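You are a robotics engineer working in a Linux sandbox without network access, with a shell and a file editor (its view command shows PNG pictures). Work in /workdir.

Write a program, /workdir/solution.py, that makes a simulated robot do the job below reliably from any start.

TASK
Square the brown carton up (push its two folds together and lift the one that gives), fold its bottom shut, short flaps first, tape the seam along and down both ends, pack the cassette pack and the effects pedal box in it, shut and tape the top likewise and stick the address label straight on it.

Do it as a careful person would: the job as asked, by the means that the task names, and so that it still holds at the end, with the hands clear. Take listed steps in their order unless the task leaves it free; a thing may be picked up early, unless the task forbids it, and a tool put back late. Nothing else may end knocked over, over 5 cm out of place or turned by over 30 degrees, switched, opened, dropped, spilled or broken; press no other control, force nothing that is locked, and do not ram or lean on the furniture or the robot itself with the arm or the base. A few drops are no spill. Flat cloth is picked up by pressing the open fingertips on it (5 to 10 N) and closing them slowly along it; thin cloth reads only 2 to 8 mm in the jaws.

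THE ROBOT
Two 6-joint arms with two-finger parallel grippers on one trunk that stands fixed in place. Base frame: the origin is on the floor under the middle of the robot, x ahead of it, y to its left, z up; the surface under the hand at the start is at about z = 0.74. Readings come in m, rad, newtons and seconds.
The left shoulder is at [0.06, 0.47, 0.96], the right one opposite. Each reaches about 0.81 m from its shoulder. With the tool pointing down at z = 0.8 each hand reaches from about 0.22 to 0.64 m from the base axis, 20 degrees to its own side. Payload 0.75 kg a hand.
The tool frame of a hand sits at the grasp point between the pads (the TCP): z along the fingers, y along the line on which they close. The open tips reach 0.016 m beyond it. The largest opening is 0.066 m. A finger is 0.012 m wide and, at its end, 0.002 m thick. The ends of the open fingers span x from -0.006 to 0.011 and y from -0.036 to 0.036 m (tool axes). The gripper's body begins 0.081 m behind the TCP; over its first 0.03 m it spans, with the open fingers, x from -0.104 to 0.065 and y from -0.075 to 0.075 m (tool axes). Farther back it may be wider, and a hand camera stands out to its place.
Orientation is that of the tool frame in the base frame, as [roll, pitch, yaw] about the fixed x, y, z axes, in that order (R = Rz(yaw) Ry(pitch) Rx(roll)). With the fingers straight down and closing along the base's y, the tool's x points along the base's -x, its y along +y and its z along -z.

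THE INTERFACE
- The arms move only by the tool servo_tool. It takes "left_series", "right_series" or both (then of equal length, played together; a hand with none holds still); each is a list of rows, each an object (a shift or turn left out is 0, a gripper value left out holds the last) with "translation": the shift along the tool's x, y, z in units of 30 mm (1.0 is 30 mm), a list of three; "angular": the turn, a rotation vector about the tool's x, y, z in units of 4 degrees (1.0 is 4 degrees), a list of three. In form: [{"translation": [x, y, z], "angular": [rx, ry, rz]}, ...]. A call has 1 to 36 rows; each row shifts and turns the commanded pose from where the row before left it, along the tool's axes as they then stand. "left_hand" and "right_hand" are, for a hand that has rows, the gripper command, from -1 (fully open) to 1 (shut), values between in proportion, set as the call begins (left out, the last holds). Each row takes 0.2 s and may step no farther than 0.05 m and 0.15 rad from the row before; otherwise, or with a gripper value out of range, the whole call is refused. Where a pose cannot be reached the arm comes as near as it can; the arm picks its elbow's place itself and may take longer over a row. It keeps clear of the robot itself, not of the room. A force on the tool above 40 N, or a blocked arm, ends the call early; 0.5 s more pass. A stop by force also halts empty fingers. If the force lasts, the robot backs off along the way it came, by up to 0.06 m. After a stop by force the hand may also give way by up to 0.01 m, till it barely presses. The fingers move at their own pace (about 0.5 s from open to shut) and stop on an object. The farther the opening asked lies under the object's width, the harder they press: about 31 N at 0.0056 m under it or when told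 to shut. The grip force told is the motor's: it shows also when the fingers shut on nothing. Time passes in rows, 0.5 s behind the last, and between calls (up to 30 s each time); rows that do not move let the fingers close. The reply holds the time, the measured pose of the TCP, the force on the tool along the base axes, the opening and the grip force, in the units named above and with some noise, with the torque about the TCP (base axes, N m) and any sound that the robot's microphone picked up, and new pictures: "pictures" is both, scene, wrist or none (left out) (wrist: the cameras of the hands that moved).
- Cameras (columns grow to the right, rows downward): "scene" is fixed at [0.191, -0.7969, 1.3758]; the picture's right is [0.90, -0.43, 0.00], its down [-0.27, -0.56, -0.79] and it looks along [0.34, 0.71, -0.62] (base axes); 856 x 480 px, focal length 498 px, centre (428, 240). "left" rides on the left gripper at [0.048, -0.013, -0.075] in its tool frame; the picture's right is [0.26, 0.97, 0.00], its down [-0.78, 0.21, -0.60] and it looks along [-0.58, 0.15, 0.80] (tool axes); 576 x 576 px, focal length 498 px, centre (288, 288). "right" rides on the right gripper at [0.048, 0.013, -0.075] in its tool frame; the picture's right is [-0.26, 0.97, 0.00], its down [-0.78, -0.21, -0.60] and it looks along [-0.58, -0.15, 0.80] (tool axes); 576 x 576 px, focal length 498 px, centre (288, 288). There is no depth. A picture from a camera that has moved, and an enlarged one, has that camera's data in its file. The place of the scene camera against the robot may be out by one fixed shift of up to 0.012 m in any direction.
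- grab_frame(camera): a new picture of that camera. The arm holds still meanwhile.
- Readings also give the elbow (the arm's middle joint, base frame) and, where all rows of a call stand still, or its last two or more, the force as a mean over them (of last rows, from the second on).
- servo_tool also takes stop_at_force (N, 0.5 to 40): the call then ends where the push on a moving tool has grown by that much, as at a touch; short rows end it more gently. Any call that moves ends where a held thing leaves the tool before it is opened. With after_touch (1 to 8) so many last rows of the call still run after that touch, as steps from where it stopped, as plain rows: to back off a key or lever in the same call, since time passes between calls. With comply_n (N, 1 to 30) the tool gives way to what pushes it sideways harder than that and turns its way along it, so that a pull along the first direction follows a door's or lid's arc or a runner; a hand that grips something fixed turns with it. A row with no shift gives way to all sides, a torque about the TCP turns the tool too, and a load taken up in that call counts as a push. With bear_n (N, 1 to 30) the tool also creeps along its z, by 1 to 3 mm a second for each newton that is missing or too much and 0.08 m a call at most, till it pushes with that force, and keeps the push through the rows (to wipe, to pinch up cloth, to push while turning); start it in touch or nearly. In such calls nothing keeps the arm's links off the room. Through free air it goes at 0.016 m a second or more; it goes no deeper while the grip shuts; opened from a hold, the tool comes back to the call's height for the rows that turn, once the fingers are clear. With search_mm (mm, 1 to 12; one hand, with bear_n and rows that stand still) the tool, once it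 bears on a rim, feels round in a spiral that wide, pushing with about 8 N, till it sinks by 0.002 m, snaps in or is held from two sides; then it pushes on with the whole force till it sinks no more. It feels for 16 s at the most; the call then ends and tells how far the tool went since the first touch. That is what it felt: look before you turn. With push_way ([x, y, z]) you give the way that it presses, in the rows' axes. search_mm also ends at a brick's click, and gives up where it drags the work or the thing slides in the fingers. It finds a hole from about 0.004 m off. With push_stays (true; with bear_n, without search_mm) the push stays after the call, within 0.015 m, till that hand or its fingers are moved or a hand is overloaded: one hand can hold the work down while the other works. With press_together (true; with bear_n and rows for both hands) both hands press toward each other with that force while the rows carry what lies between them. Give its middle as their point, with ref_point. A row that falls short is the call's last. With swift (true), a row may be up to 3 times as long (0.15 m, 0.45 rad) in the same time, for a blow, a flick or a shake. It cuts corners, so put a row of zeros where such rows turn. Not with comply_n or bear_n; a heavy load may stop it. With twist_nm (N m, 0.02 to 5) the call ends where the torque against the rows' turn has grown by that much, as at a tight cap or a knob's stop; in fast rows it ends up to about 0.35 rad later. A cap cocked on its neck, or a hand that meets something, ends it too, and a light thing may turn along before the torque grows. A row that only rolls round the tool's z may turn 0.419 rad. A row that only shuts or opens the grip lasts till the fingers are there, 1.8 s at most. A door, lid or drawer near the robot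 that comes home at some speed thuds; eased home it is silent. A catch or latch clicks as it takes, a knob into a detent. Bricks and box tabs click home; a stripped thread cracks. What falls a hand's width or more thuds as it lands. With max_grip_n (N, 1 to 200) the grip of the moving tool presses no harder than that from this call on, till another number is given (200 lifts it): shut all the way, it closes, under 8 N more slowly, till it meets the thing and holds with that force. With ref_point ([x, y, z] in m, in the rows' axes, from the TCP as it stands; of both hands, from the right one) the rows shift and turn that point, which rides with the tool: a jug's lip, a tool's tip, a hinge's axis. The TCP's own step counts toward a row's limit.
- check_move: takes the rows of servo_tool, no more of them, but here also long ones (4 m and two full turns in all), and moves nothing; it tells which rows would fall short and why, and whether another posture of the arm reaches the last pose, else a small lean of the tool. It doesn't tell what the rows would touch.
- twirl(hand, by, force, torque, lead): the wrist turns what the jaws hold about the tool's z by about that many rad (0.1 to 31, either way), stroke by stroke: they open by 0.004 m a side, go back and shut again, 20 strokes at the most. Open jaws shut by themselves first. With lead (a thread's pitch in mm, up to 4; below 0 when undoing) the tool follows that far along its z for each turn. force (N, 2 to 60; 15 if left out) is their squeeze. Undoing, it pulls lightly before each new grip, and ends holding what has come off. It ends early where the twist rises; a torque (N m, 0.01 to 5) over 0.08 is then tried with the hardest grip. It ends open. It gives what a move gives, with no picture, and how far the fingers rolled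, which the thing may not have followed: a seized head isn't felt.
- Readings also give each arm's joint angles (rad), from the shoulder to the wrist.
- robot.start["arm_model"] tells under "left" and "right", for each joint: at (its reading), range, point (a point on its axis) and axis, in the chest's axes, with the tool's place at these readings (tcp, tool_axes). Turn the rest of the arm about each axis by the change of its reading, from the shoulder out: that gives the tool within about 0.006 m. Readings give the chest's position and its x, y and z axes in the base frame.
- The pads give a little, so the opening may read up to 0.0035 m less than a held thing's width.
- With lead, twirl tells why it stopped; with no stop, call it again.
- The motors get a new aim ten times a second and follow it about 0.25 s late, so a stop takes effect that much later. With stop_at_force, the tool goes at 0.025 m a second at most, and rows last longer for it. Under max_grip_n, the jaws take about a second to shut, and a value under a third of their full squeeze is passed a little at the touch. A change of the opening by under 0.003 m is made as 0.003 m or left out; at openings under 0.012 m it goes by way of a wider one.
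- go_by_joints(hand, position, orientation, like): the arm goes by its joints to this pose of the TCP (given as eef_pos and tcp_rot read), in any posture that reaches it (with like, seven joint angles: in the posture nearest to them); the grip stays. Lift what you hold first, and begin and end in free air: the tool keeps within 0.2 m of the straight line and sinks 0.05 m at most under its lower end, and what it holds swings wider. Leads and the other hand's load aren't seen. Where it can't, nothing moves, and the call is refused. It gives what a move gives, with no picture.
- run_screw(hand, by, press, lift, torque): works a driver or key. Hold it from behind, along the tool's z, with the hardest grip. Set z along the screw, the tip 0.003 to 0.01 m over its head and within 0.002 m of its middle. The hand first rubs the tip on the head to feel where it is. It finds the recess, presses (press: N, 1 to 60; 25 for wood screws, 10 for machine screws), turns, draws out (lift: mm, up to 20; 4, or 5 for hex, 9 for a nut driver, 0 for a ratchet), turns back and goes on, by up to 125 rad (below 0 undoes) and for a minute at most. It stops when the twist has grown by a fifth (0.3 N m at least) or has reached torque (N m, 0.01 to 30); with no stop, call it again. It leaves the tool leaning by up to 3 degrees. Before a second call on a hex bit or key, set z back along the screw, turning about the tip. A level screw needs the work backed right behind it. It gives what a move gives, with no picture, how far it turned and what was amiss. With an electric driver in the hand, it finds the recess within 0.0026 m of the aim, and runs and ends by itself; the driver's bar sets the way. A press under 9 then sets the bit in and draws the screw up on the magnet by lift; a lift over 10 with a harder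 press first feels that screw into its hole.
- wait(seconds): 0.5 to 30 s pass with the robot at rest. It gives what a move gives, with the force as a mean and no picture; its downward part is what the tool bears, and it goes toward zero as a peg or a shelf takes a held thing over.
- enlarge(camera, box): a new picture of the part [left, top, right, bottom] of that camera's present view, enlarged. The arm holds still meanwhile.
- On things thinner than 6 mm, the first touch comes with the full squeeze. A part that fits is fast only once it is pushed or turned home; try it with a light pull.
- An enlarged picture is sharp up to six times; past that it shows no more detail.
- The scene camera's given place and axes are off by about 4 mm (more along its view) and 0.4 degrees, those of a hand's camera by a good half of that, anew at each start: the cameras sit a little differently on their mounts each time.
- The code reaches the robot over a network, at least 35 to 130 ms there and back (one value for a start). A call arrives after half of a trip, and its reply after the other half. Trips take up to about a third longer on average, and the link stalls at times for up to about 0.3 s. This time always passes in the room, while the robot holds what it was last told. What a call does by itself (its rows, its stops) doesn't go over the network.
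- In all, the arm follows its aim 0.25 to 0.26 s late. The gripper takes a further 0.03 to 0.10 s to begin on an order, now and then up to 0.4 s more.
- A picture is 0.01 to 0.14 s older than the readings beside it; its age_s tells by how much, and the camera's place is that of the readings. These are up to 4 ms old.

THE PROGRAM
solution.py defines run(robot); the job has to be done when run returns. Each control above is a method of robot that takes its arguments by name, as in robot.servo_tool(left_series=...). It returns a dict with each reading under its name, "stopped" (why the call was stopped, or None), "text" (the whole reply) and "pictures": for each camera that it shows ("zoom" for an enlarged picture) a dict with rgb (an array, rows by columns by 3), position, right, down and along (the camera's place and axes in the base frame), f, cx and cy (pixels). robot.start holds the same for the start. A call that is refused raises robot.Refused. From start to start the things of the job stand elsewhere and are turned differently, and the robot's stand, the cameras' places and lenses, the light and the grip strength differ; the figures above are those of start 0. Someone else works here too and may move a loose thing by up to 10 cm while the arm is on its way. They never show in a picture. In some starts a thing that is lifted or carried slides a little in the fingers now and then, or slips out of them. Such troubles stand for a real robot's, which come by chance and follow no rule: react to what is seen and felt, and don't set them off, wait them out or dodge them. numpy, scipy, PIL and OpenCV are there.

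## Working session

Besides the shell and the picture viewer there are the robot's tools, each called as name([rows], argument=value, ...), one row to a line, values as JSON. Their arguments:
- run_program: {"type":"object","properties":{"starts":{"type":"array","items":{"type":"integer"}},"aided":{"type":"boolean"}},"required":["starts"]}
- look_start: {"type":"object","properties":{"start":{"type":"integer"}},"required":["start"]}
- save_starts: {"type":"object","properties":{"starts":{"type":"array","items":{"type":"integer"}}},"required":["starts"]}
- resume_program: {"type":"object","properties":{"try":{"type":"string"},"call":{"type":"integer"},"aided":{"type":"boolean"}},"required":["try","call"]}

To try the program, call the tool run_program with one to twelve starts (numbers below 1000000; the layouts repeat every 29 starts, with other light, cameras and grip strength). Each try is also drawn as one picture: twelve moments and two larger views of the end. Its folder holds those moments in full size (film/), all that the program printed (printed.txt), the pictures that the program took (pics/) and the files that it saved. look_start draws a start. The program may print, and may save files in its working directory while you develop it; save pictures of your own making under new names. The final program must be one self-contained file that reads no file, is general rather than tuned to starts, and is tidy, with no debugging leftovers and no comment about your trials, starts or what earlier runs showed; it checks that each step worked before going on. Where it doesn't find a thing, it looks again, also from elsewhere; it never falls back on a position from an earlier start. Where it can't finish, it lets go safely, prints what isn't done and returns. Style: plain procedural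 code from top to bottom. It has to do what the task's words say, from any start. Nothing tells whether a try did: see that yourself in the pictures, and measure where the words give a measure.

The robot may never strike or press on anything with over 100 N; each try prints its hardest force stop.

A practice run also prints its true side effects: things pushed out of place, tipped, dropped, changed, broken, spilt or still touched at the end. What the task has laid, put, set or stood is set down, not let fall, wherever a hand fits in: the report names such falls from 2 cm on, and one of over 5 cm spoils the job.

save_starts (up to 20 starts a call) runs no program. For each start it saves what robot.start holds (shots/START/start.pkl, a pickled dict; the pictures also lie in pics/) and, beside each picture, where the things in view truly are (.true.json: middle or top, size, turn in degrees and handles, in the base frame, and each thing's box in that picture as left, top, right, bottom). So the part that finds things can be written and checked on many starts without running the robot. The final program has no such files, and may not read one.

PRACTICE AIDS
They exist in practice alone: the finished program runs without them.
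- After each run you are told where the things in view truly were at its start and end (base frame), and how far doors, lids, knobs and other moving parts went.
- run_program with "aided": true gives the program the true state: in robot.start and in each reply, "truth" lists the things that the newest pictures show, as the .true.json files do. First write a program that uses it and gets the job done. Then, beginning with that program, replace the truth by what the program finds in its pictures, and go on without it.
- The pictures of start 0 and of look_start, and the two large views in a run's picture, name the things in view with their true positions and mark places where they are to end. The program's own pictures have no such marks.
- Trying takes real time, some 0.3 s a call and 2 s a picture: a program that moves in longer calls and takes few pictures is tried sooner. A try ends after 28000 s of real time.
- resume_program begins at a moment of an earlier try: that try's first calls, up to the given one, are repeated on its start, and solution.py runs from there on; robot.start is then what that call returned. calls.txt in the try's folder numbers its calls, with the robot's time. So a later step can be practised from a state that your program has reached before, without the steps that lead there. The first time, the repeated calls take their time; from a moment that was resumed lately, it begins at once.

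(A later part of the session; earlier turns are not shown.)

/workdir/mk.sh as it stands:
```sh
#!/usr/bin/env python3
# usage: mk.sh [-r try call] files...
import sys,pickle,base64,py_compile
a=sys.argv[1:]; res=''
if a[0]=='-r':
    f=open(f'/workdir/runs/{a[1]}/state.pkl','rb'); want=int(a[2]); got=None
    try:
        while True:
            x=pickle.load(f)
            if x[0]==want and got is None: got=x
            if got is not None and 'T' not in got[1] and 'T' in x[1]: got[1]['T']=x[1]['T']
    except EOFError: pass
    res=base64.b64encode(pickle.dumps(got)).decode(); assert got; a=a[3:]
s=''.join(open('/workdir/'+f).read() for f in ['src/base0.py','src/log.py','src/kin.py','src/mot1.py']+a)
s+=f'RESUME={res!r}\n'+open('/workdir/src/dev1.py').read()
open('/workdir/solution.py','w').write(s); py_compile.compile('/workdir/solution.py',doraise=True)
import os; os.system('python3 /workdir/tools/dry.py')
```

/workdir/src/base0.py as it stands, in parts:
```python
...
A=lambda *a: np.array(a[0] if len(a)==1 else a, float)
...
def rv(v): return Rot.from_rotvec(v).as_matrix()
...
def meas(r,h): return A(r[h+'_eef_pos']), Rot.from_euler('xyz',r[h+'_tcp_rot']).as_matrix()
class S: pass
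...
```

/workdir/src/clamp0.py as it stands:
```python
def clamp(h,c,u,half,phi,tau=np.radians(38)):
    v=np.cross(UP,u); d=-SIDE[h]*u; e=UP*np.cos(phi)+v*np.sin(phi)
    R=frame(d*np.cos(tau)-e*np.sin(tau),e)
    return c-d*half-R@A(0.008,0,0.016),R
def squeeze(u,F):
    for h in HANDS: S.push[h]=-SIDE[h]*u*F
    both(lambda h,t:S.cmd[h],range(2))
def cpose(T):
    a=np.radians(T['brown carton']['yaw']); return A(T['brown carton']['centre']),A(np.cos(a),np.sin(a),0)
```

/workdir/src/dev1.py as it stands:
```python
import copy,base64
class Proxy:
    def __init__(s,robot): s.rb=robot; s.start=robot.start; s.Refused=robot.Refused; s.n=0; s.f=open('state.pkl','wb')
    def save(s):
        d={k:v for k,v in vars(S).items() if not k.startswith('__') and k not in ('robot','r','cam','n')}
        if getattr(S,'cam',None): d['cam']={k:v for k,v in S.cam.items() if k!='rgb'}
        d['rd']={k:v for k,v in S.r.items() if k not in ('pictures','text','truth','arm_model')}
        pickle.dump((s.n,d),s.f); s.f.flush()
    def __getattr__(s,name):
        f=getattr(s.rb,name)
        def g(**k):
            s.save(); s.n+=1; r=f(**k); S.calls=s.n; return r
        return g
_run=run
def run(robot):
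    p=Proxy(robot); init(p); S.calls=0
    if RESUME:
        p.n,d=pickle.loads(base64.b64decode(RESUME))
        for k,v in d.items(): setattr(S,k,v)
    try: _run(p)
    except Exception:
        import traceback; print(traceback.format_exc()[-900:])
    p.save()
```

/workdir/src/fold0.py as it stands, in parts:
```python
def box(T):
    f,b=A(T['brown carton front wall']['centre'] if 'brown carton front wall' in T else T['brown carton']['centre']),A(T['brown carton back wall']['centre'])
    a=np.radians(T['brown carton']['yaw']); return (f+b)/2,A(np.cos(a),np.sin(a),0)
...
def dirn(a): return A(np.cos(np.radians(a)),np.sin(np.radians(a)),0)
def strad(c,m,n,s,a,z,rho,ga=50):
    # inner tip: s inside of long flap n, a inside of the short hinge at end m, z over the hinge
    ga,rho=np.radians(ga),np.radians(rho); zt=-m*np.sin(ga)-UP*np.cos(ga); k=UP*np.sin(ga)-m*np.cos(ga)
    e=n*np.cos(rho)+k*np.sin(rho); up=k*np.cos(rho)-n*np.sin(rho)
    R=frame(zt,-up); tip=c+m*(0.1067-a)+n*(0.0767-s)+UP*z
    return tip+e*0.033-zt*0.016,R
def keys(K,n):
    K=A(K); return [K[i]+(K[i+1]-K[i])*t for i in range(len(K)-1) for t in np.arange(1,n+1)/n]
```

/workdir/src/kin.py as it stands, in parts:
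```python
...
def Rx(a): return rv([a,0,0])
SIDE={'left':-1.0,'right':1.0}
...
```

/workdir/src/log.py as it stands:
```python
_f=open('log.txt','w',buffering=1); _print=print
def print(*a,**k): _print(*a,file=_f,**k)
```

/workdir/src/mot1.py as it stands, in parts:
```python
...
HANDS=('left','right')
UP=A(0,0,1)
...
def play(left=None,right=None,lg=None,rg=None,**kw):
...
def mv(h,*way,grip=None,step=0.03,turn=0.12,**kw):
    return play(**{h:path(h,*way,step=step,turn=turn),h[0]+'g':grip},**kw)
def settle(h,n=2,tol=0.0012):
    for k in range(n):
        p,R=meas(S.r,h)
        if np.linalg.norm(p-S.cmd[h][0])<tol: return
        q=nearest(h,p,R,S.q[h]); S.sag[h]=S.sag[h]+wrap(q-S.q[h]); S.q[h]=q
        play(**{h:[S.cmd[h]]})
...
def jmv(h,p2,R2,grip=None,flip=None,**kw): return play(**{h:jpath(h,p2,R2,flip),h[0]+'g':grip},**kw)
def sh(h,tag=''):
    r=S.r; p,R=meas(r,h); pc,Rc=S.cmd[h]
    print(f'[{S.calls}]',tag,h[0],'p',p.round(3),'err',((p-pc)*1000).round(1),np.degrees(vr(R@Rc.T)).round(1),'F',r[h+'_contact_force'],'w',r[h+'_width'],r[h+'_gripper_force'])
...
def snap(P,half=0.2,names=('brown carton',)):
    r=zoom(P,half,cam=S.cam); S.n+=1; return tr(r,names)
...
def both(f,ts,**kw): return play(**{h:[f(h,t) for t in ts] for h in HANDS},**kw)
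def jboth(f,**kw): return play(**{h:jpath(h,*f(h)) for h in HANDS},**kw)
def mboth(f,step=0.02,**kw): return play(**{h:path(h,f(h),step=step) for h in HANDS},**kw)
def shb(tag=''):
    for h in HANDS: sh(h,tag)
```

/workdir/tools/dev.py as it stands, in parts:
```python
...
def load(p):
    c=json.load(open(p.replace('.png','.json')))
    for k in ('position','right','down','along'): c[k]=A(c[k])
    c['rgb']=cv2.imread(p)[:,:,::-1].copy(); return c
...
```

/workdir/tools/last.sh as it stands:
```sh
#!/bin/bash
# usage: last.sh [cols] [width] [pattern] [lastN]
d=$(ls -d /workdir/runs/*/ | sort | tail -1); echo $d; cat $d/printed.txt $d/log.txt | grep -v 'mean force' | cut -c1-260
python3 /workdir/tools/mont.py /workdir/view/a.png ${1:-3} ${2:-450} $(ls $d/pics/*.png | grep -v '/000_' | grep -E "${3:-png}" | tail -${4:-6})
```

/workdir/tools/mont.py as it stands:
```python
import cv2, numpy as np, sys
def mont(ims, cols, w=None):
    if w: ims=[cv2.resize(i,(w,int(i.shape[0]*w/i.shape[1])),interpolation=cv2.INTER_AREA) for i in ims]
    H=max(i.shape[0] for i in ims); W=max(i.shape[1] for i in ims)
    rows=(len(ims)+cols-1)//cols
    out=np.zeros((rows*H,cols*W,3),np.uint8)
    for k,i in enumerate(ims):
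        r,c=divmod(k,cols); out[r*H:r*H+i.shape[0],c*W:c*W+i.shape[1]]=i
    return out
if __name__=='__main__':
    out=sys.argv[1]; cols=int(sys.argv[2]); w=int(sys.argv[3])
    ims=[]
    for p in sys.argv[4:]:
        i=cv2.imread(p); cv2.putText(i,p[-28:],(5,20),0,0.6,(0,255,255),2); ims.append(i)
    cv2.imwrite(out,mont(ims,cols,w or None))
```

```bash
cd /workdir && tools/last.sh 3 450 zoom 9
```

```text
/workdir/runs/046_start9/
[111]  l p [ 0.314 -0.074  0.975] err [3.2 2.  0.4] [ 0.2 -0.1  0.5] F [-2.7, 10.2, 1.5] w 0.0 25.1
   T[112]: brown carton [0.5, -0.161, 0.869] yaw 131.0 tilt 91 | bb=-5 bt=-2 bw=130 fb=0 ft=1 lb=0 lt=1 lw=50 rb=10 rt=-0 rw=50 
[113]  l p [ 0.345 -0.093  0.92 ] err [10.9  2.  11.5] [-1.1 -0.5  1.4] F [1.0, 4.3, 8.1] w 0.0 25.0
   T[114]: brown carton [0.488, -0.223, 0.869] yaw 131.0 tilt 92 | bb=-5 bt=-2 bw=154 fb=0 ft=1 lb=0 lt=1 lw=26 rb=6 rt=-0 rw=26 
   T[118]: brown carton [0.493, -0.117, 0.866] yaw 132.0 tilt 90 | bb=-2 bt=-0 bw=114 fb=-0 ft=1 lb=0 lt=1 lw=66 rb=1 rt=-0 rw=66 
   T[124]: brown carton [0.507, -0.132, 0.866] yaw 145.0 tilt 90 | bb=-1 bt=-0 bw=114 fb=-0 ft=1 lb=2 lt=1 lw=66 rb=1 rt=-0 rw=66 
[125]  l p [ 0.314 -0.124  0.955] err [-1.8 -1.3 -3.3] [ 0.3  0.2 -0.1] F [-3.3, 7.1, -0.1] w 0.066 0.1
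[125]  r p [ 0.432 -0.247  0.97 ] err [ 3.7 -0.2 11.2] [ 0.9 -1.5 -0.2] F [8.4, -0.2, 5.7] w 0.0656 1.0
   T[126]: brown carton [0.51, -0.113, 0.866] yaw 158.0 tilt 90 | bb=-7 bt=-1 bw=126 fb=-2 ft=1 lb=6 lt=1 lw=54 rb=4 rt=-0 rw=54 
[127]  l p [ 0.321 -0.136  0.936] err [-2.1 -6.7 25.2] [-3.  -0.5 -0.1] F [-3.4, 1.6, 14.5] w 0.066 0.1
[127]  r p [ 0.427 -0.235  0.934] err [ 5.5  4.6 22.9] [ 3.4 -4.   1.4] F [-1.0, -3.3, 20.3] w 0.0651 0.1
   T[128]: brown carton [0.521, -0.124, 0.866] yaw 164.0 tilt 90 | bb=-24 bt=-4 bw=135 fb=-2 ft=2 lb=6 lt=0 lw=45 rb=1 rt=-0 rw=45 
   text: ['stops so far: 1']
STOPPED stopped in row 7 (right hand): the arm was blocked (hand on something outside); the comman
[129]  l p [ 0.33  -0.137  0.935] err [0. 0. 0.] [0. 0. 0.] F [0.4, -3.0, 1.9] w 0.0656 0.0
[129]  r p [ 0.43  -0.236  0.95 ] err [0. 0. 0.] [0. 0. 0.] F [2.0, -1.6, 2.9] w 0.0655 0.1
   T[130]: brown carton [0.522, -0.116, 0.867] yaw 162.0 tilt 87 | bb=-36 bt=-1 bw=126 fb=-2 ft=-0 lb=4 lt=-1 lw=54 rb=3 rt=-0 rw=54 
   text: ['stops so far: 2']
STOPPED stopped in row 4 (right hand): the arm was blocked (hand on something outside); the comman
[131]  l p [ 0.335 -0.135  0.938] err [0. 0. 0.] [0. 0. 0.] F [0.6, -3.1, 1.0] w 0.0658 0.0
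[131]  r p [ 0.435 -0.235  0.954] err [0. 0. 0.] [0. 0. 0.] F [5.7, -1.1, 2.8] w 0.0655 0.1
   T[132]: brown carton [0.524, -0.115, 0.867] yaw 161.0 tilt 86 | bb=-36 bt=-1 bw=124 fb=-2 ft=-2 lb=3 lt=-1 lw=56 rb=1 rt=-0 rw=56 
   text: ['stops so far: 3']
STOPPED stopped in row 4 (right hand): the arm was blocked (hand on something outside); the comman
[133]  l p [ 0.343 -0.126  0.94 ] err [0. 0. 0.] [0. 0. 0.] F [-2.8, 7.7, 0.9] w 0.0658 0.1
[133]  r p [ 0.45  -0.226  0.955] err [0. 0. 0.] [0. 0. 0.] F [4.7, 0.2, 4.2] w 0.0651 0.1
   T[134]: brown carton [0.531, -0.097, 0.864] yaw 160.0 tilt 85 | bb=-37 bt=-1 bw=117 fb=-2 ft=10 lb=3 lt=-2 lw=63 rb=0 rt=-0 rw=63 
```

View /workdir/view/a.png

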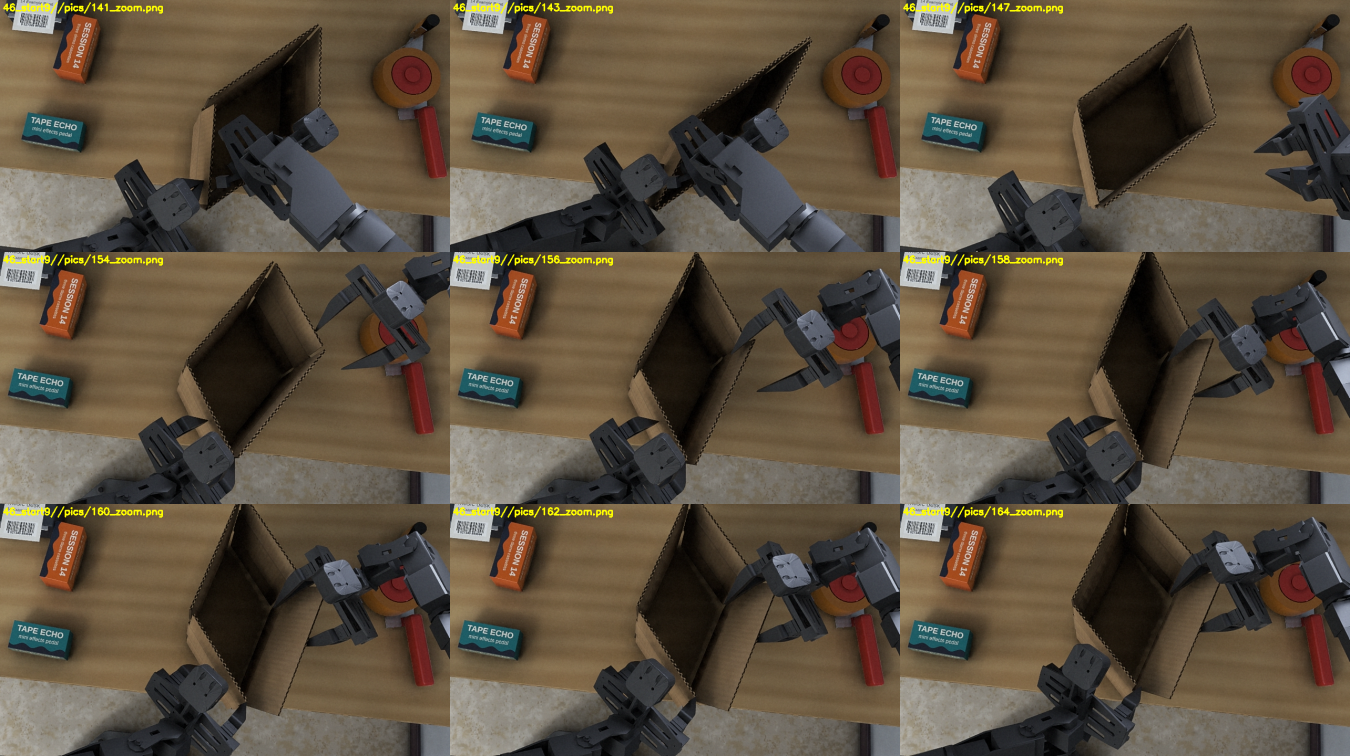

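```bash
cd /workdir && cat > exp/f9.py <<'E'
def run(robot):
    c=A(0.412,-0.121,0.913); d=dirn(131); n=-dirn(41)
    p,R=S.cmd['right']; mv('right',(p-UP*0.012-n*0.014,rv(np.cross(UP,-n)*0.12)@R),step=0.004); sh('right'); T=snap(c)
    c,u=box(T); c[2]=0.913
    one=lambda k:(lambda p,R:(p-R[:,1]*np.sign(R[:,1]@n)*0.033,R))(*strad(c,d,n,*k))
    jmv('left',*one((0.035,-0.06,0.1,0,55)),grip=1); mv('left',one((0.035,-0.025,0.062,0,55))); settle('left')
    for a,b in (((-0.025,0.062),(0.005,0.062)),((0.005,0.062),(0.02,0.057)),((0.02,0.057),(0.04,0.035)),((0.04,0.035),(0.048,-0.015))):
        play(left=[one((0.035,*k,0,55)) for k in keys([a,b],4)]); sh('left'); T=snap(c)
        if T['brown carton left wall']['now']<65: return
    play(left=[one(k) for k in keys([(0.035,0.048,-0.015,0,50),(0.035,0.035,0.04,0,50),(0.035,-0.02,0.09,0,50)],3)]); snap(c)
E
./mk.sh -r 041_start9 106 src/clamp0.py src/fold0.py exp/f9.py
```

```text
dry ok
```

resume_program(try="041_start9", call=106, aided=true)

```text
start 9: the program ran to its end; ended at 302 s after 16 calls; force stops 0; side effects: post carton back is still touched; post carton back bottom is still touched; picture: runs/047_start9/film.png
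truly, at the start (base frame, m): brown carton middle [0.49, -0.055, 0.742], turned -90.0 degrees; cassette pack middle [0.548, 0.108, 0.775], turned 164.0 degrees; brown carton inside top [0.445, -0.055, 0.818], turned -90.0 degrees; effects pedal box middle [0.387, 0.18, 0.764], turned -94.0 degrees; address label middle [0.62, 0.24, 0.815], turned -90.0 degrees; brown carton back bottom flap middle [0.401, -0.205, 0.751], turned to 0.0 degrees (shut 90.0, open 0.0); brown carton front bottom flap middle [0.401, -0.055, 0.742], turned to 0.0 degrees (shut 90.0, open 0.0); brown carton back wall middle [0.49, -0.205, 0.751], turned to 178.0 degrees (shut 90.0, open 0.0); brown carton left bottom flap middle [0.405, -0.025, 0.748], turned to 0.0 degrees (shut 90.0, open 0.0); brown carton left wall middle [0.49, -0.025, 0.748], turned to 2.0 degrees (shut 90.0, open 0.0); brown carton back top flap middle [0.579, -0.205, 0.751], turned to 0.0 degrees (shut 90.0, open 0.0); brown carton front top flap middle [0.579, -0.055, 0.742], turned to 0.0 degrees (shut 90.0, open 0.0); brown carton left top flap middle [0.575, -0.025, 0.748], turned to 0.0 degrees (shut 90.0, open 0.0); label feeder middle [0.646, 0.24, 0.777], turned -90.0 degrees; red tape gun middle [0.529, -0.486, 0.769], turned 10.0 degrees
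truly, at the end (base frame, m): brown carton middle [0.482, -0.062, 0.866], turned 131.0 degrees; cassette pack middle [0.551, 0.159, 0.775], turned 172.0 degrees; effects pedal box middle [0.387, 0.18, 0.764], turned -94.0 degrees; address label middle [0.62, 0.24, 0.815], turned -90.0 degrees; brown carton back bottom flap middle [0.36, -0.159, 0.954], turned to -1.3 degrees (shut 90.0, open 0.0); brown carton back wall middle [0.361, -0.158, 0.865], turned to 92.6 degrees (shut 90.0, open 0.0); brown carton right bottom flap middle [0.371, -0.054, 0.934], turned to 55.4 degrees (shut 90.0, open 0.0); brown carton right wall middle [0.351, -0.029, 0.866], turned to 87.4 degrees (shut 90.0, open 0.0); brown carton back top flap middle [0.356, -0.162, 0.777], turned to -12.2 degrees (shut 90.0, open 0.0); brown carton left bottom flap middle [0.491, -0.191, 0.951], turned to 0.2 degrees (shut 90.0, open 0.0); brown carton left wall middle [0.491, -0.191, 0.866], turned to 87.4 degrees (shut 90.0, open 0.0); brown carton front bottom flap middle [0.481, -0.063, 0.955], turned to 0.0 degrees (shut 90.0, open 0.0); brown carton right top flap middle [0.352, -0.029, 0.781], turned to -0.0 degrees (shut 90.0, open 0.0); brown carton left top flap middle [0.491, -0.19, 0.781], turned to 1.3 degrees (shut 90.0, open 0.0); brown carton front top flap middle [0.48, -0.063, 0.778], turned to 3.3 degrees (shut 90.0, open 0.0); red tape gun middle [0.529, -0.486, 0.769], turned 10.0 degrees
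truly, parts that move: brown carton back bottom flap turns from 90 (shut) to 0 (open) degrees: 0 at the start, -2.3 to 1.3 on the way, -1.3 at the end; brown carton front bottom flap turns from 90 (shut) to 0 (open) degrees: 0 at the start, 0 to 0 on the way, 0 at the end; brown carton back wall turns from 90 (shut) to 0 (open) degrees: 178 at the start, 92.6 to 178 on the way, 92.6 at the end; brown carton left bottom flap turns from 90 (shut) to 0 (open) degrees: 0 at the start, 0 to 0.3 on the way, 0.2 at the end; brown carton left wall turns from 90 (shut) to 0 (open) degrees: 2 at the start, 2 to 87.4 on the way, 87.4 at the end; brown carton back top flap turns from 90 (shut) to 0 (open) degrees: 0 at the start, -12.2 to 0 on the way, -12.2 at the end; brown carton front top flap turns from 90 (shut) to 0 (open) degrees: 0 at the start, 0 to 10.7 on the way, 3.3 at the end; brown carton left top flap turns from 90 (shut) to 0 (open) degrees: 0 at the start, 0 to 1.4 on the way, 1.3 at the end
```

```bash
cd /workdir && tools/last.sh 3 450 zoom 6
```

```text
/workdir/runs/047_start9/
[107]  r p [ 0.352 -0.149  0.922] err [-0.8  6.3 17.2] [ 2.8 -1.7  0.2] F [-7.8, -6.3, 14.9] w 0.0027 32.9
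   T[108]: brown carton [0.484, -0.069, 0.866] yaw 131.0 tilt 90 | bb=1 bt=-10 bw=96 fb=0 ft=10 lb=0 lt=1 lw=84 rb=-0 rt=-0 rw=84 
[113]  l p [ 0.313 -0.053  0.984] err [-0.8  1.1 -0.6] [ 0.  -0.2  0.3] F [-4.5, 8.2, 0.6] w 0.0 25.0
   T[114]: brown carton [0.484, -0.068, 0.865] yaw 131.0 tilt 90 | bb=1 bt=-11 bw=96 fb=0 ft=10 lb=0 lt=1 lw=84 rb=11 rt=-0 rw=84 
[115]  l p [ 0.322 -0.065  0.98 ] err [-2.4  0.1  1.3] [-0.1 -0.2 -0.3] F [-3.9, 9.0, 1.6] w 0.0 25.7
   T[116]: brown carton [0.484, -0.068, 0.865] yaw 131.0 tilt 90 | bb=0 bt=-11 bw=96 fb=0 ft=10 lb=0 lt=1 lw=84 rb=24 rt=-0 rw=84 
[117]  l p [ 0.335 -0.082  0.967] err [-2.5 -1.5  9.8] [-1.  -0.5 -0.5] F [-4.9, 10.9, 7.2] w 0.0 25.0
   T[118]: brown carton [0.485, -0.068, 0.865] yaw 131.0 tilt 90 | bb=-2 bt=-11 bw=95 fb=0 ft=11 lb=0 lt=1 lw=85 rb=48 rt=-0 rw=85 
[119]  l p [ 0.346 -0.086  0.918] err [ 3.6 -0.3 10.3] [-0.8 -0.6  0.3] F [0.6, -0.7, 5.3] w 0.0 24.8
   T[120]: brown carton [0.482, -0.062, 0.866] yaw 131.0 tilt 90 | bb=-2 bt=-12 bw=93 fb=0 ft=3 lb=0 lt=1 lw=87 rb=107 rt=-0 rw=87 
   T[122]: brown carton [0.482, -0.062, 0.866] yaw 131.0 tilt 90 | bb=-1 bt=-12 bw=93 fb=0 ft=3 lb=0 lt=1 lw=87 rb=55 rt=-0 rw=87 
```

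View /workdir/view/a.png

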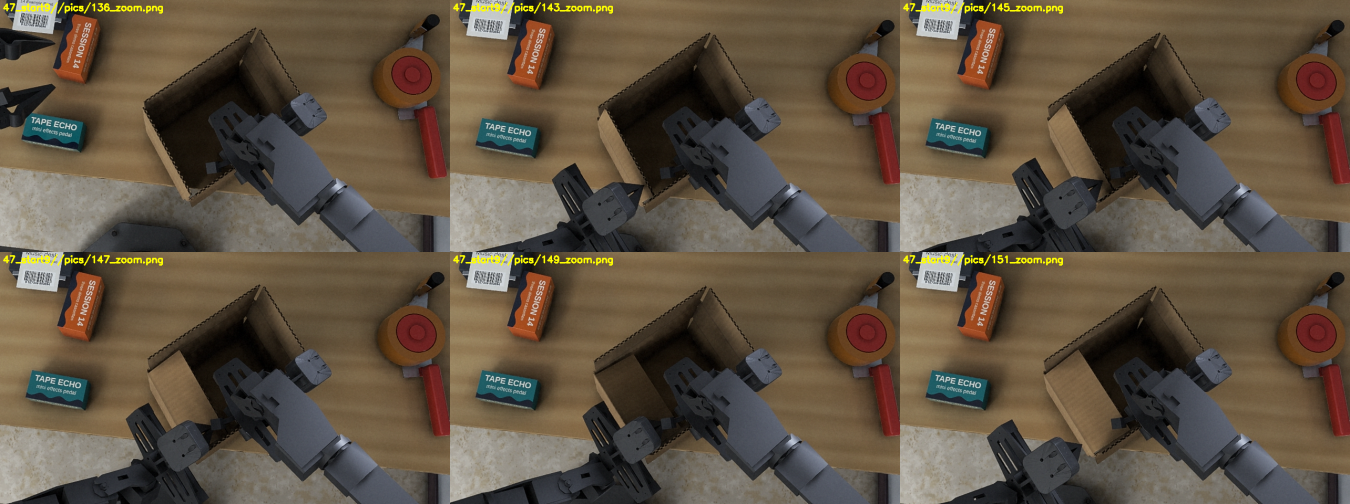

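```bash
cd /workdir && cat > exp/f8.py <<'E'
def guard(lim=0.028):
    for h in HANDS:
        if S.r['stopped'] or np.linalg.norm(meas(S.r,h)[0]-S.cmd[h][0])>lim: raise RuntimeError('lag')
def run(robot):
    c=A(0.42,-0.111,0.913); d=dirn(131); n=-dirn(41)
    p,R=S.cmd['right']; mv('right',(p+UP*0.012+n*0.014,rv(np.cross(UP,n)*0.12)@R),step=0.004)
    p,R=S.cmd['right']; mv('right',p,grip=0); mv('right',p+UP*0.03,(p+A(0,-0.04,0.11),Rx(0.4)@R),p+A(0.02,-0.14,0.13)); T=snap(c)
    c,u=box(T); c[2]=0.913; d=u*np.sign(u@d); n=-np.cross(d,UP)
    f=lambda h,k:strad(c,-SIDE[h]*d,n,*k)
    jboth(lambda h:f(h,(0.045,-0.04,0.1,0,50)),lg=-1,rg=-1); mboth(lambda h:f(h,(0.045,-0.025,0.06,0,50))); settle('left'); settle('right')
    mv('left',f('left',(0.045,0.04,0.028,0,50)),step=0.008); snap(c)
    play(right=[f('right',k) for k in keys([(0.045,-0.025,0.06,0),(0.045,0,0.06,0),(0.045,0.02,0.055,0),(0.045,0.04,0.028,0)],4)]); shb(); snap(c); guard()
    both(f,keys([(0.045,0.04,0.028,0),(0.045,0.045,0.02,0),(0.045,0.045,-0.012,0)],4)); shb(); snap(c); guard()
    both(f,keys([(0.045,0.045,-0.012,0),(0.045,0.045,-0.012,50)],10)); shb(); snap(c); guard()
    both(f,keys([(0.045,0.045,-0.012,50),(0.085,0.045,-0.012,50)],8)); shb(); snap(c); guard()
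    both(f,keys([(0.085,0.045,-0.012,50),(0.105,0.045,-0.008,30),(0.115,0.045,-0.004,0)],6)); shb(); snap(c)
E
./mk.sh -r 047_start9 122 src/clamp0.py src/fold0.py exp/f8.py
```

```text
dry ok
```

resume_program(try="047_start9", call=122, aided=true)

```text
start 9: the program ran to its end; ended at 325 s after 15 calls; force stops 0; side effects: post carton left is still touched; post carton back bottom is still touched; post carton right bottom is still touched; picture: runs/048_start9/film.png
truly, at the start (base frame, m): brown carton middle [0.49, -0.055, 0.742], turned -90.0 degrees; cassette pack middle [0.548, 0.108, 0.775], turned 164.0 degrees; brown carton inside top [0.445, -0.055, 0.818], turned -90.0 degrees; effects pedal box middle [0.387, 0.18, 0.764], turned -94.0 degrees; address label middle [0.62, 0.24, 0.815], turned -90.0 degrees; brown carton back bottom flap middle [0.401, -0.205, 0.751], turned to 0.0 degrees (shut 90.0, open 0.0); brown carton front bottom flap middle [0.401, -0.055, 0.742], turned to 0.0 degrees (shut 90.0, open 0.0); brown carton back wall middle [0.49, -0.205, 0.751], turned to 178.0 degrees (shut 90.0, open 0.0); brown carton left bottom flap middle [0.405, -0.025, 0.748], turned to 0.0 degrees (shut 90.0, open 0.0); brown carton left wall middle [0.49, -0.025, 0.748], turned to 2.0 degrees (shut 90.0, open 0.0); brown carton back top flap middle [0.579, -0.205, 0.751], turned to 0.0 degrees (shut 90.0, open 0.0); brown carton front top flap middle [0.579, -0.055, 0.742], turned to 0.0 degrees (shut 90.0, open 0.0); brown carton left top flap middle [0.575, -0.025, 0.748], turned to 0.0 degrees (shut 90.0, open 0.0); label feeder middle [0.646, 0.24, 0.777], turned -90.0 degrees; red tape gun middle [0.529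, -0.486, 0.769], turned 10.0 degrees
truly, at the end (base frame, m): brown carton middle [0.419, -0.011, 0.871], turned 149.0 degrees; cassette pack middle [0.551, 0.159, 0.775], turned 172.0 degrees; brown carton inside top [0.378, -0.077, 0.914], turned 149.0 degrees; effects pedal box middle [0.387, 0.18, 0.764], turned -94.0 degrees; address label middle [0.62, 0.24, 0.815], turned -90.0 degrees; brown carton back bottom flap middle [0.334, -0.14, 0.957], turned to 1.8 degrees (shut 90.0, open 0.0); brown carton right bottom flap middle [0.316, -0.041, 0.92], turned to 78.9 degrees (shut 90.0, open 0.0); brown carton back wall middle [0.338, -0.142, 0.868], turned to 91.2 degrees (shut 90.0, open 0.0); brown carton left bottom flap middle [0.465, -0.13, 0.96], turned to 1.5 degrees (shut 90.0, open 0.0); brown carton left wall middle [0.47, -0.132, 0.875], turned to 88.8 degrees (shut 90.0, open 0.0); brown carton right wall middle [0.287, -0.022, 0.864], turned to 88.8 degrees (shut 90.0, open 0.0); brown carton front bottom flap middle [0.415, -0.011, 0.96], turned to -0.0 degrees (shut 90.0, open 0.0); brown carton back top flap middle [0.343, -0.142, 0.779], turned to 0.7 degrees (shut 90.0, open 0.0); brown carton left top flap middle [0.474, -0.132, 0.79], turned to 1.3 degrees (shut 90.0, open 0.0); brown carton front top flap middle [0.424, -0.012, 0.783], turned to -0.4 degrees (shut 90.0, open 0.0); red tape gun middle [0.529, -0.486, 0.769], turned 10.0 degrees
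truly, parts that move: brown carton back bottom flap turns from 90 (shut) to 0 (open) degrees: 0 at the start, -2.3 to 1.8 on the way, 1.8 at the end; brown carton front bottom flap turns from 90 (shut) to 0 (open) degrees: 0 at the start, 0 to 0 on the way, -0 at the end; brown carton back wall turns from 90 (shut) to 0 (open) degrees: 178 at the start, 91.2 to 178 on the way, 91.2 at the end; brown carton left bottom flap turns from 90 (shut) to 0 (open) degrees: 0 at the start, 0 to 3.3 on the way, 1.5 at the end; brown carton left wall turns from 90 (shut) to 0 (open) degrees: 2 at the start, 2 to 88.8 on the way, 88.8 at the end; brown carton back top flap turns from 90 (shut) to 0 (open) degrees: 0 at the start, -12.2 to 0.7 on the way, 0.7 at the end; brown carton front top flap turns from 90 (shut) to 0 (open) degrees: 0 at the start, -0.9 to 10.7 on the way, -0.4 at the end; brown carton left top flap turns from 90 (shut) to 0 (open) degrees: 0 at the start, 0 to 1.4 on the way, 1.3 at the end
```

```bash
cd /workdir && tools/last.sh 3 450 zoom 6
```

```text
/workdir/runs/048_start9/
   T[126]: brown carton [0.47, -0.072, 0.866] yaw 131.0 tilt 90 | bb=-1 bt=-0 bw=93 fb=-0 ft=-1 lb=0 lt=1 lw=87 rb=55 rt=-0 rw=87 
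   T[133]: brown carton [0.472, -0.074, 0.866] yaw 132.0 tilt 90 | bb=-1 bt=-0 bw=93 fb=-0 ft=-1 lb=0 lt=1 lw=87 rb=61 rt=-0 rw=87 
[134]  l p [ 0.311 -0.103  0.95 ] err [ 1.5 -0.4 -1.7] [-0.2  0.1  0. ] F [-2.8, 5.4, 1.3] w 0.066 0.0
[134]  r p [ 0.414 -0.224  0.952] err [ 0.5 -1.5  0.7] [ 0.2 -0.2 -0.3] F [2.6, -1.0, 1.6] w 0.0656 0.3
   T[135]: brown carton [0.446, -0.045, 0.876] yaw 135.0 tilt 92 | bb=-1 bt=-0 bw=93 fb=-0 ft=-0 lb=3 lt=1 lw=87 rb=77 rt=2 rw=87 
[136]  l p [ 0.313 -0.114  0.939] err [ 0.6 -7.  28.1] [-3.  -0.5  0.1] F [-1.1, -1.2, 16.4] w 0.066 0.4
[136]  r p [ 0.414 -0.216  0.924] err [ 4.3  2.3 12.2] [ 1.7 -1.3 -0.5] F [5.1, -2.7, 10.5] w 0.0658 0.7
   T[137]: brown carton [0.419, -0.011, 0.871] yaw 149.0 tilt 91 | bb=2 bt=1 bw=91 fb=-0 ft=-0 lb=2 lt=1 lw=89 rb=79 rt=1 rw=89 
Traceback (most recent call last):
  File "solution.py", line 287, in run
    try: _run(p)
         ~~~~^^^
  File "solution.py", line 263, in run
    both(f,keys([(0.045,0.04,0.028,0),(0.045,0.045,0.02,0),(0.045,0.045,-0.012,0)],4)); shb(); snap(c); guard()
                                                                                                        ~~~~~^^
  File "solution.py", line 253, in guard
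    if S.r['stopped'] or np.linalg.norm(meas(S.r,h)[0]-S.cmd[h][0])>lim: raise RuntimeError('lag')
                                                                         ^^^^^^^^^^^^^^^^^^^^^^^^^
RuntimeError: lag
```

View /workdir/view/a.png

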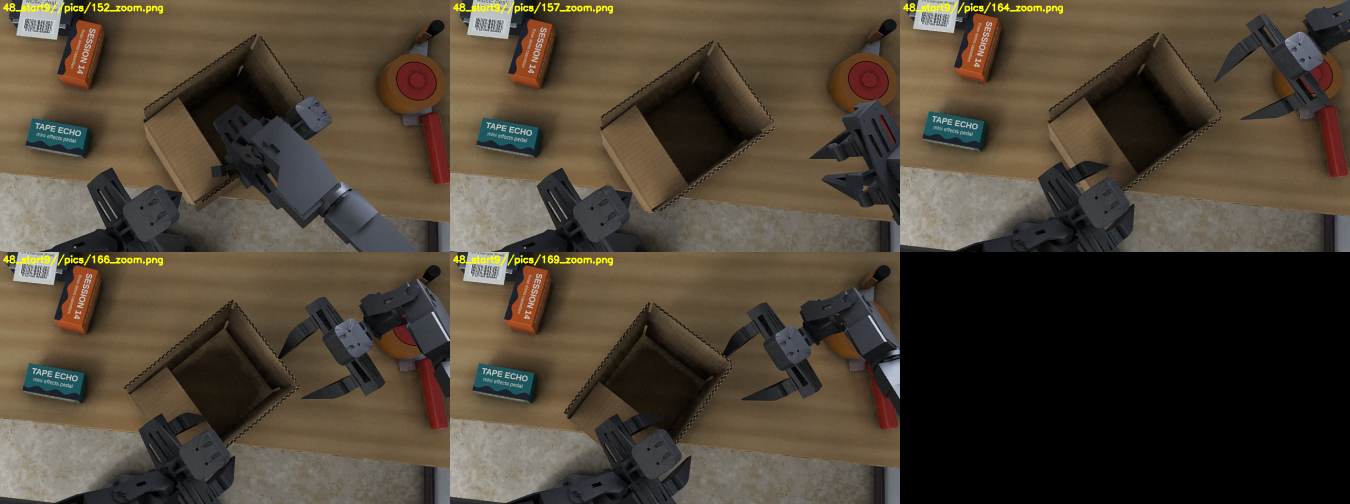

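```bash
cd /workdir && cat >> src/fold0.py <<'E'
def guard(lim=0.028):
    for h in HANDS:
        if S.r['stopped'] or np.linalg.norm(meas(S.r,h)[0]-S.cmd[h][0])>lim: raise RuntimeError('lag')
E
cat > exp/f8.py <<'E'
def run(robot):
    c=A(0.42,-0.111,0.913); d=dirn(131); n=-dirn(41)
    T=snap(c); c,u=box(T); c[2]=0.913; d=u*np.sign(u@d); n=-np.cross(d,UP)
    p,R=S.cmd['right']; mv('right',(p+UP*0.012+n*0.014,rv(np.cross(UP,n)*0.12)@R),step=0.004)
    p,R=S.cmd['right']; mv('right',p,grip=0); mv('right',p+UP*0.03,(p+A(0,-0.04,0.11),Rx(0.4)@R),p+A(0.02,-0.14,0.13)); T=snap(c)
    c,u=box(T); c[2]=0.913; d=u*np.sign(u@d); n=-np.cross(d,UP)
    L=lambda a,z:strad(c,d,-n,0.033,a,z,0,50)
    mv('left',L(-0.03,0.07),grip=-0.6); mv('left',L(0.0,0.05)); settle('left'); mv('left',L(0.038,0.025),L(0.038,-0.012),step=0.008); sh('left'); snap(c)
    mv('left',S.cmd['left'][0],grip=1); sh('left'); T=snap(c); guard()
    c,u=box(T); c[2]=0.913; d=u*np.sign(u@d); n=-np.cross(d,UP)
    f=lambda k:strad(c,-d,n,*k)
    def go(K,m): play(right=[f(k) for k in keys(K,m)]); shb(); snap(c); guard()
    jmv('right',*f((0.045,-0.04,0.1,0,50)),grip=-1); mv('right',f((0.045,-0.025,0.06,0,50))); settle('right')
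    go([(0.045,-0.025,0.06,0),(0.045,0,0.06,0),(0.045,0.02,0.055,0),(0.045,0.04,0.028,0)],4)
    go([(0.045,0.04,0.028,0),(0.045,0.045,0.02,0),(0.045,0.045,-0.012,0)],4)
    go([(0.045,0.045,-0.012,0),(0.045,0.045,-0.012,50)],10)
    go([(0.045,0.045,-0.012,50),(0.085,0.045,-0.012,50)],8)
    go([(0.085,0.045,-0.012,50),(0.105,0.045,-0.008,30),(0.115,0.045,-0.004,0)],6)
E
./mk.sh -r 047_start9 122 src/clamp0.py src/fold0.py exp/f8.py
```

```text
dry ok
```

resume_program(try="047_start9", call=122, aided=true)

```text
start 9: the program ran to its end; ended at 333 s after 23 calls; force stops 0; side effects: post carton is still touched; post carton left bottom is still touched; post carton back bottom is still touched; post carton front bottom is still touched; post carton right bottom is still touched; picture: runs/049_start9/film.png
truly, at the start (base frame, m): brown carton middle [0.49, -0.055, 0.742], turned -90.0 degrees; cassette pack middle [0.548, 0.108, 0.775], turned 164.0 degrees; brown carton inside top [0.445, -0.055, 0.818], turned -90.0 degrees; effects pedal box middle [0.387, 0.18, 0.764], turned -94.0 degrees; address label middle [0.62, 0.24, 0.815], turned -90.0 degrees; brown carton back bottom flap middle [0.401, -0.205, 0.751], turned to 0.0 degrees (shut 90.0, open 0.0); brown carton front bottom flap middle [0.401, -0.055, 0.742], turned to 0.0 degrees (shut 90.0, open 0.0); brown carton back wall middle [0.49, -0.205, 0.751], turned to 178.0 degrees (shut 90.0, open 0.0); brown carton left bottom flap middle [0.405, -0.025, 0.748], turned to 0.0 degrees (shut 90.0, open 0.0); brown carton left wall middle [0.49, -0.025, 0.748], turned to 2.0 degrees (shut 90.0, open 0.0); brown carton back top flap middle [0.579, -0.205, 0.751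], turned to 0.0 degrees (shut 90.0, open 0.0); brown carton front top flap middle [0.579, -0.055, 0.742], turned to 0.0 degrees (shut 90.0, open 0.0); brown carton left top flap middle [0.575, -0.025, 0.748], turned to 0.0 degrees (shut 90.0, open 0.0); label feeder middle [0.646, 0.24, 0.777], turned -90.0 degrees; red tape gun middle [0.529, -0.486, 0.769], turned 10.0 degrees
truly, at the end (base frame, m): brown carton middle [0.476, -0.049, 0.862], turned 128.0 degrees; cassette pack middle [0.551, 0.159, 0.775], turned 172.0 degrees; brown carton inside top [0.416, -0.094, 0.91], turned 128.0 degrees; effects pedal box middle [0.387, 0.18, 0.764], turned -94.0 degrees; address label middle [0.62, 0.24, 0.815], turned -90.0 degrees; brown carton left bottom flap middle [0.459, -0.146, 0.924], turned to 71.1 degrees (shut 90.0, open 0.0); brown carton right bottom flap middle [0.369, -0.036, 0.898], turned to 111.8 degrees (shut 90.0, open 0.0); brown carton front bottom flap middle [0.478, -0.046, 0.951], turned to -0.4 degrees (shut 90.0, open 0.0); brown carton back bottom flap middle [0.361, -0.128, 0.955], turned to 16.9 degrees (shut 90.0, open 0.0); brown carton right wall middle [0.347, -0.008, 0.865], turned to 87.1 degrees (shut 90.0, open 0.0); brown carton left wall middle [0.478, -0.177, 0.865], turned to 87.1 degrees (shut 90.0, open 0.0); brown carton back wall middle [0.35, -0.136, 0.868], turned to 92.9 degrees (shut 90.0, open 0.0); brown carton front top flap middle [0.463, -0.058, 0.776], turned to 18.3 degrees (shut 90.0, open 0.0); brown carton back top flap middle [0.346, -0.139, 0.779], turned to -1.1 degrees (shut 90.0, open 0.0); label feeder middle [0.646, 0.24, 0.777], turned -90.0 degrees; red tape gun middle [0.529, -0.486, 0.769], turned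 10.0 degrees
truly, parts that move: brown carton back bottom flap turns from 90 (shut) to 0 (open) degrees: 0 at the start, -1.5 to 16.9 on the way, 16.9 at the end; brown carton front bottom flap turns from 90 (shut) to 0 (open) degrees: 0 at the start, -0.4 to 0 on the way, -0.4 at the end; brown carton back wall turns from 90 (shut) to 0 (open) degrees: 178 at the start, 92.5 to 178 on the way, 92.9 at the end; brown carton left bottom flap turns from 90 (shut) to 0 (open) degrees: 0 at the start, 0 to 71.1 on the way, 71.1 at the end; brown carton left wall turns from 90 (shut) to 0 (open) degrees: 2 at the start, 2 to 87.5 on the way, 87.1 at the end; brown carton back top flap turns from 90 (shut) to 0 (open) degrees: 0 at the start, -12.2 to 0.4 on the way, -1.1 at the end; brown carton front top flap turns from 90 (shut) to 0 (open) degrees: 0 at the start, -0.8 to 18.3 on the way, 18.3 at the end; brown carton left top flap turns from 90 (shut) to 0 (open) degrees: 0 at the start, 0 to 1.3 on the way, 1 at the end
```

```bash
cd /workdir && tools/last.sh 3 450 zoom 6
```

```text
/workdir/runs/049_start9/
   T[123]: brown carton [0.482, -0.062, 0.866] yaw 131.0 tilt 90 | bb=-1 bt=-12 bw=93 fb=0 ft=3 lb=0 lt=1 lw=87 rb=55 rt=-0 rw=87 
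   T[127]: brown carton [0.47, -0.072, 0.866] yaw 131.0 tilt 90 | bb=-1 bt=-1 bw=93 fb=-0 ft=-1 lb=0 lt=1 lw=87 rb=55 rt=-0 rw=87 
[131]  l p [ 0.419 -0.01   0.917] err [ 3.8 -1.8  5.6] [-1.2 -0.1  0.3] F [0.7, -2.8, 4.4] w 0.0529 0.2
   T[132]: brown carton [0.461, -0.069, 0.876] yaw 130.0 tilt 91 | bb=-2 bt=-0 bw=92 fb=-0 ft=-1 lb=0 lt=1 lw=88 rb=112 rt=1 rw=88 
[133]  l p [ 0.419 -0.01   0.916] err [ 3.8 -1.   4.3] [-1.  -0.2 -0.1] F [1.1, -1.9, 7.0] w 0.0024 32.9
   T[134]: brown carton [0.459, -0.07, 0.875] yaw 130.0 tilt 91 | bb=-1 bt=0 bw=93 fb=-0 ft=-1 lb=0 lt=1 lw=87 rb=111 rt=1 rw=87 
[138]  l p [ 0.418 -0.01   0.916] err [ 2.8 -1.4  4.3] [-0.3 -1.  -0.9] F [-2.3, 2.9, 8.6] w 0.0026 32.7
[138]  r p [ 0.407 -0.228  0.954] err [ 8.1 -8.7  2.6] [-0.1 -0.3 -1.8] F [5.9, -8.7, 6.2] w 0.0655 0.0
   T[139]: brown carton [0.455, -0.073, 0.875] yaw 126.0 tilt 92 | bb=-1 bt=0 bw=93 fb=-0 ft=0 lb=30 lt=1 lw=87 rb=111 rt=3 rw=87 
[140]  l p [ 0.42  -0.006  0.913] err [5.4 2.6 1.6] [ 0.1 -0.6 -0.2] F [0.8, 3.3, 7.0] w 0.0027 33.2
[140]  r p [ 0.407 -0.22   0.931] err [10.8 -4.7 20. ] [ 1.9 -2.1 -1.4] F [3.8, -10.2, 20.8] w 0.0651 0.1
   T[141]: brown carton [0.454, -0.068, 0.866] yaw 126.0 tilt 90 | bb=-1 bt=-1 bw=93 fb=-0 ft=1 lb=69 lt=1 lw=87 rb=112 rt=1 rw=87 
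[142]  l p [ 0.424 -0.003  0.913] err [9.2 5.5 1.5] [-0.  -0.6  0.4] F [1.1, 5.0, 6.6] w 0.0029 33.5
[142]  r p [ 0.404 -0.202  0.949] err [ 9.5 -6.9 18.3] [ 3.3 -4.8  1.8] F [-3.3, -14.0, 16.2] w 0.066 1.2
   T[143]: brown carton [0.458, -0.065, 0.866] yaw 125.0 tilt 90 | bb=16 bt=-2 bw=93 fb=-0 ft=5 lb=70 lt=1 lw=87 rb=112 rt=1 rw=87 
[144]  l p [0.441 0.012 0.909] err [25.8 20.9 -2.6] [0.2 0.4 3.3] F [3.3, 18.5, 7.7] w 0.0032 33.3
[144]  r p [ 0.43  -0.186  0.949] err [  5.1 -16.   18.4] [ 2.  -2.7  1.8] F [-12.8, -28.4, 17.8] w 0.066 1.7
   T[145]: brown carton [0.476, -0.049, 0.862] yaw 128.0 tilt 88 | bb=17 bt=-1 bw=93 fb=-0 ft=18 lb=71 lt=1 lw=87 rb=112 rt=2 rw=87 
Traceback (most recent call last):
  File "solution.py", line 292, in run
    try: _run(p)
         ~~~~^^^
  File "solution.py", line 270, in run
    go([(0.045,0.045,-0.012,50),(0.085,0.045,-0.012,50)],8)
    ~~^^^^^^^^^^^^^^^^^^^^^^^^^^^^^^^^^^^^^^^^^^^^^^^^^^^^^
  File "solution.py", line 265, in go
    def go(K,m): play(right=[f(k) for k in keys(K,m)]); shb(); snap(c); guard()
                                                                        ~~~~~^^
  File "solution.py", line 253, in guard
    if S.r['stopped'] or np.linalg.norm(meas(S.r,h)[0]-S.cmd[h][0])>lim: raise RuntimeError('lag')
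                                                                         ^^^^^^^^^^^^^^^^^^^^^^^^^
RuntimeError: lag
```

View /workdir/view/a.png

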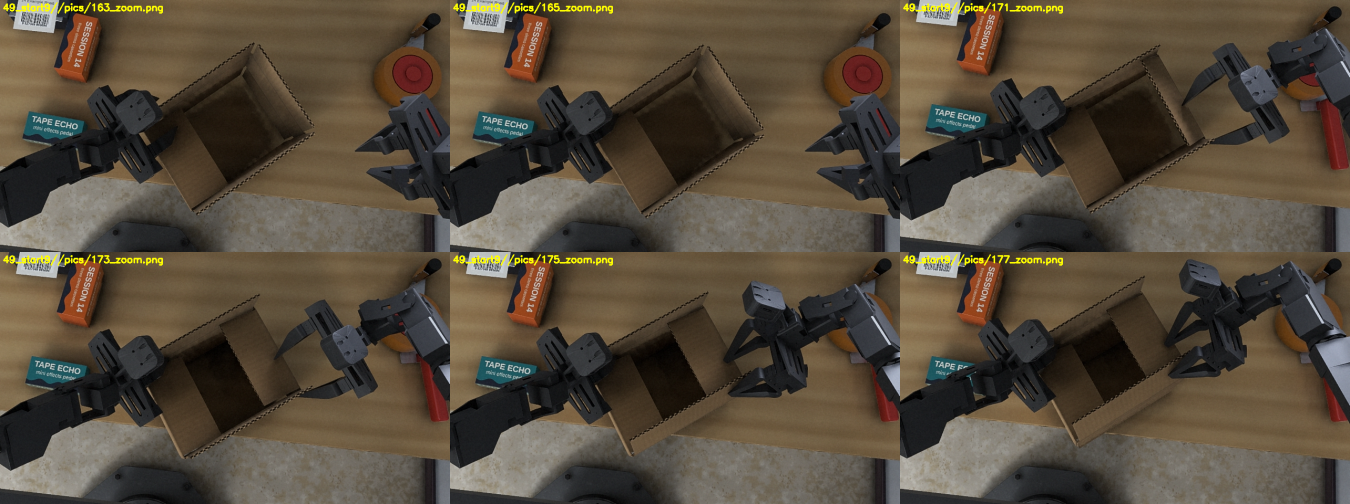

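```bash
cd /workdir && ls shots/9/pics; python3 - <<'E'
import json
for c in ('left','right'):
    t=json.load(open(f'/workdir/shots/9/pics/000_{c}.true.json'))
    print(c,type(t)); 
    for x in (t if isinstance(t,list) else t['things'])[:7]: print('  ',x)
print(json.load(open('/workdir/shots/9/pics/000_left.json')))
E
python3 tools/mont.py view/a.png 3 450 shots/9/pics/000_*.png
```

```text
000_left.json
000_left.png
000_left.true.json
000_right.json
000_right.png
000_right.true.json
000_scene.json
000_scene.png
000_scene.true.json
left <class 'dict'>
   {'name': 'brown carton', 'centre': [0.49, -0.055, 0.742], 'size': [0.21, 0.101, 0.004], 'yaw': -90.0, 'tilt': 0, 'foot_top_z': [0.74, 0.743], 'box': [24, 39, 36, 125]}
   {'name': 'cassette pack', 'centre': [0.548, 0.108, 0.775], 'size': [0.112, 0.054, 0.07], 'yaw': 164.0, 'tilt': 0, 'foot_top_z': [0.74, 0.81], 'box': [56, 136, 165, 305]}
   {'name': 'brown carton inside', 'top': [0.445, -0.055, 0.818], 'size': [0.198, 0.138], 'yaw': -90.0}
   {'name': 'effects pedal box', 'centre': [0.387, 0.18, 0.764], 'size': [0.105, 0.052, 0.048], 'yaw': -94.0, 'tilt': 0, 'foot_top_z': [0.74, 0.788], 'box': [131, 0, 321, 97]}
   {'name': 'address label', 'centre': [0.62, 0.24, 0.815], 'size': [0.076, 0.114, 0.0], 'yaw': -90.0, 'tilt': 0, 'foot_top_z': [0.814, 0.816], 'box': [189, 285, 303, 393]}
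   {'name': 'brown carton back bottom flap', 'centre': [0.401, -0.205, 0.751], 'handles': [[0.371, -0.239, 0.751]], 'moves': 'turns', 'axis': [0.0, -1.0, 0.0], 'pivot': [0.439, -0.205, 0.751], 'now': 0.0, 'shut_open': [90.0, 0.0]}
   {'name': 'brown carton front bottom flap', 'centre': [0.401, -0.055, 0.742], 'handles': [[0.371, -0.021, 0.742]], 'moves': 'turns', 'axis': [0.0, 1.0, 0.0], 'pivot': [0.439, -0.055, 0.742], 'now': 0.0, 'shut_open': [90.0, 0.0], 'box': [22, 0, 26, 41]}
right <class 'dict'>
   {'name': 'brown carton', 'centre': [0.49, -0.055, 0.742], 'size': [0.21, 0.101, 0.004], 'yaw': -90.0, 'tilt': 0, 'foot_top_z': [0.74, 0.743], 'box': [364, 105, 375, 114]}
   {'name': 'cassette pack', 'centre': [0.548, 0.108, 0.775], 'size': [0.112, 0.054, 0.07], 'yaw': 164.0, 'tilt': 0, 'foot_top_z': [0.74, 0.81]}
   {'name': 'brown carton inside', 'top': [0.445, -0.055, 0.818], 'size': [0.198, 0.138], 'yaw': -90.0}
   {'name': 'effects pedal box', 'centre': [0.387, 0.18, 0.764], 'size': [0.105, 0.052, 0.048], 'yaw': -94.0, 'tilt': 0, 'foot_top_z': [0.74, 0.788]}
   {'name': 'address label', 'centre': [0.62, 0.24, 0.815], 'size': [0.076, 0.114, 0.0], 'yaw': -90.0, 'tilt': 0, 'foot_top_z': [0.814, 0.816]}
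   {'name': 'brown carton back bottom flap', 'centre': [0.401, -0.205, 0.751], 'handles': [[0.371, -0.239, 0.751]], 'moves': 'turns', 'axis': [0.0, -1.0, 0.0], 'pivot': [0.439, -0.205, 0.751], 'now': 0.0, 'shut_open': [90.0, 0.0], 'box': [0, 0, 364, 214]}
   {'name': 'brown carton front bottom flap', 'centre': [0.401, -0.055, 0.742], 'handles': [[0.371, -0.021, 0.742]], 'moves': 'turns', 'axis': [0.0, 1.0, 0.0], 'pivot': [0.439, -0.055, 0.742], 'now': 0.0, 'shut_open': [90.0, 0.0], 'box': [339, 0, 373, 108]}
{'position': [0.3177, 0.1934, 1.126], 'right': [-0.2543, 0.967, 0.0121], 'down': [0.7829, 0.1985, 0.5897], 'along': [0.5679, 0.1594, -0.8076], 'f': 497.5, 'cx': 288.0, 'cy': 288.0, 'age_s': 0.025}
```

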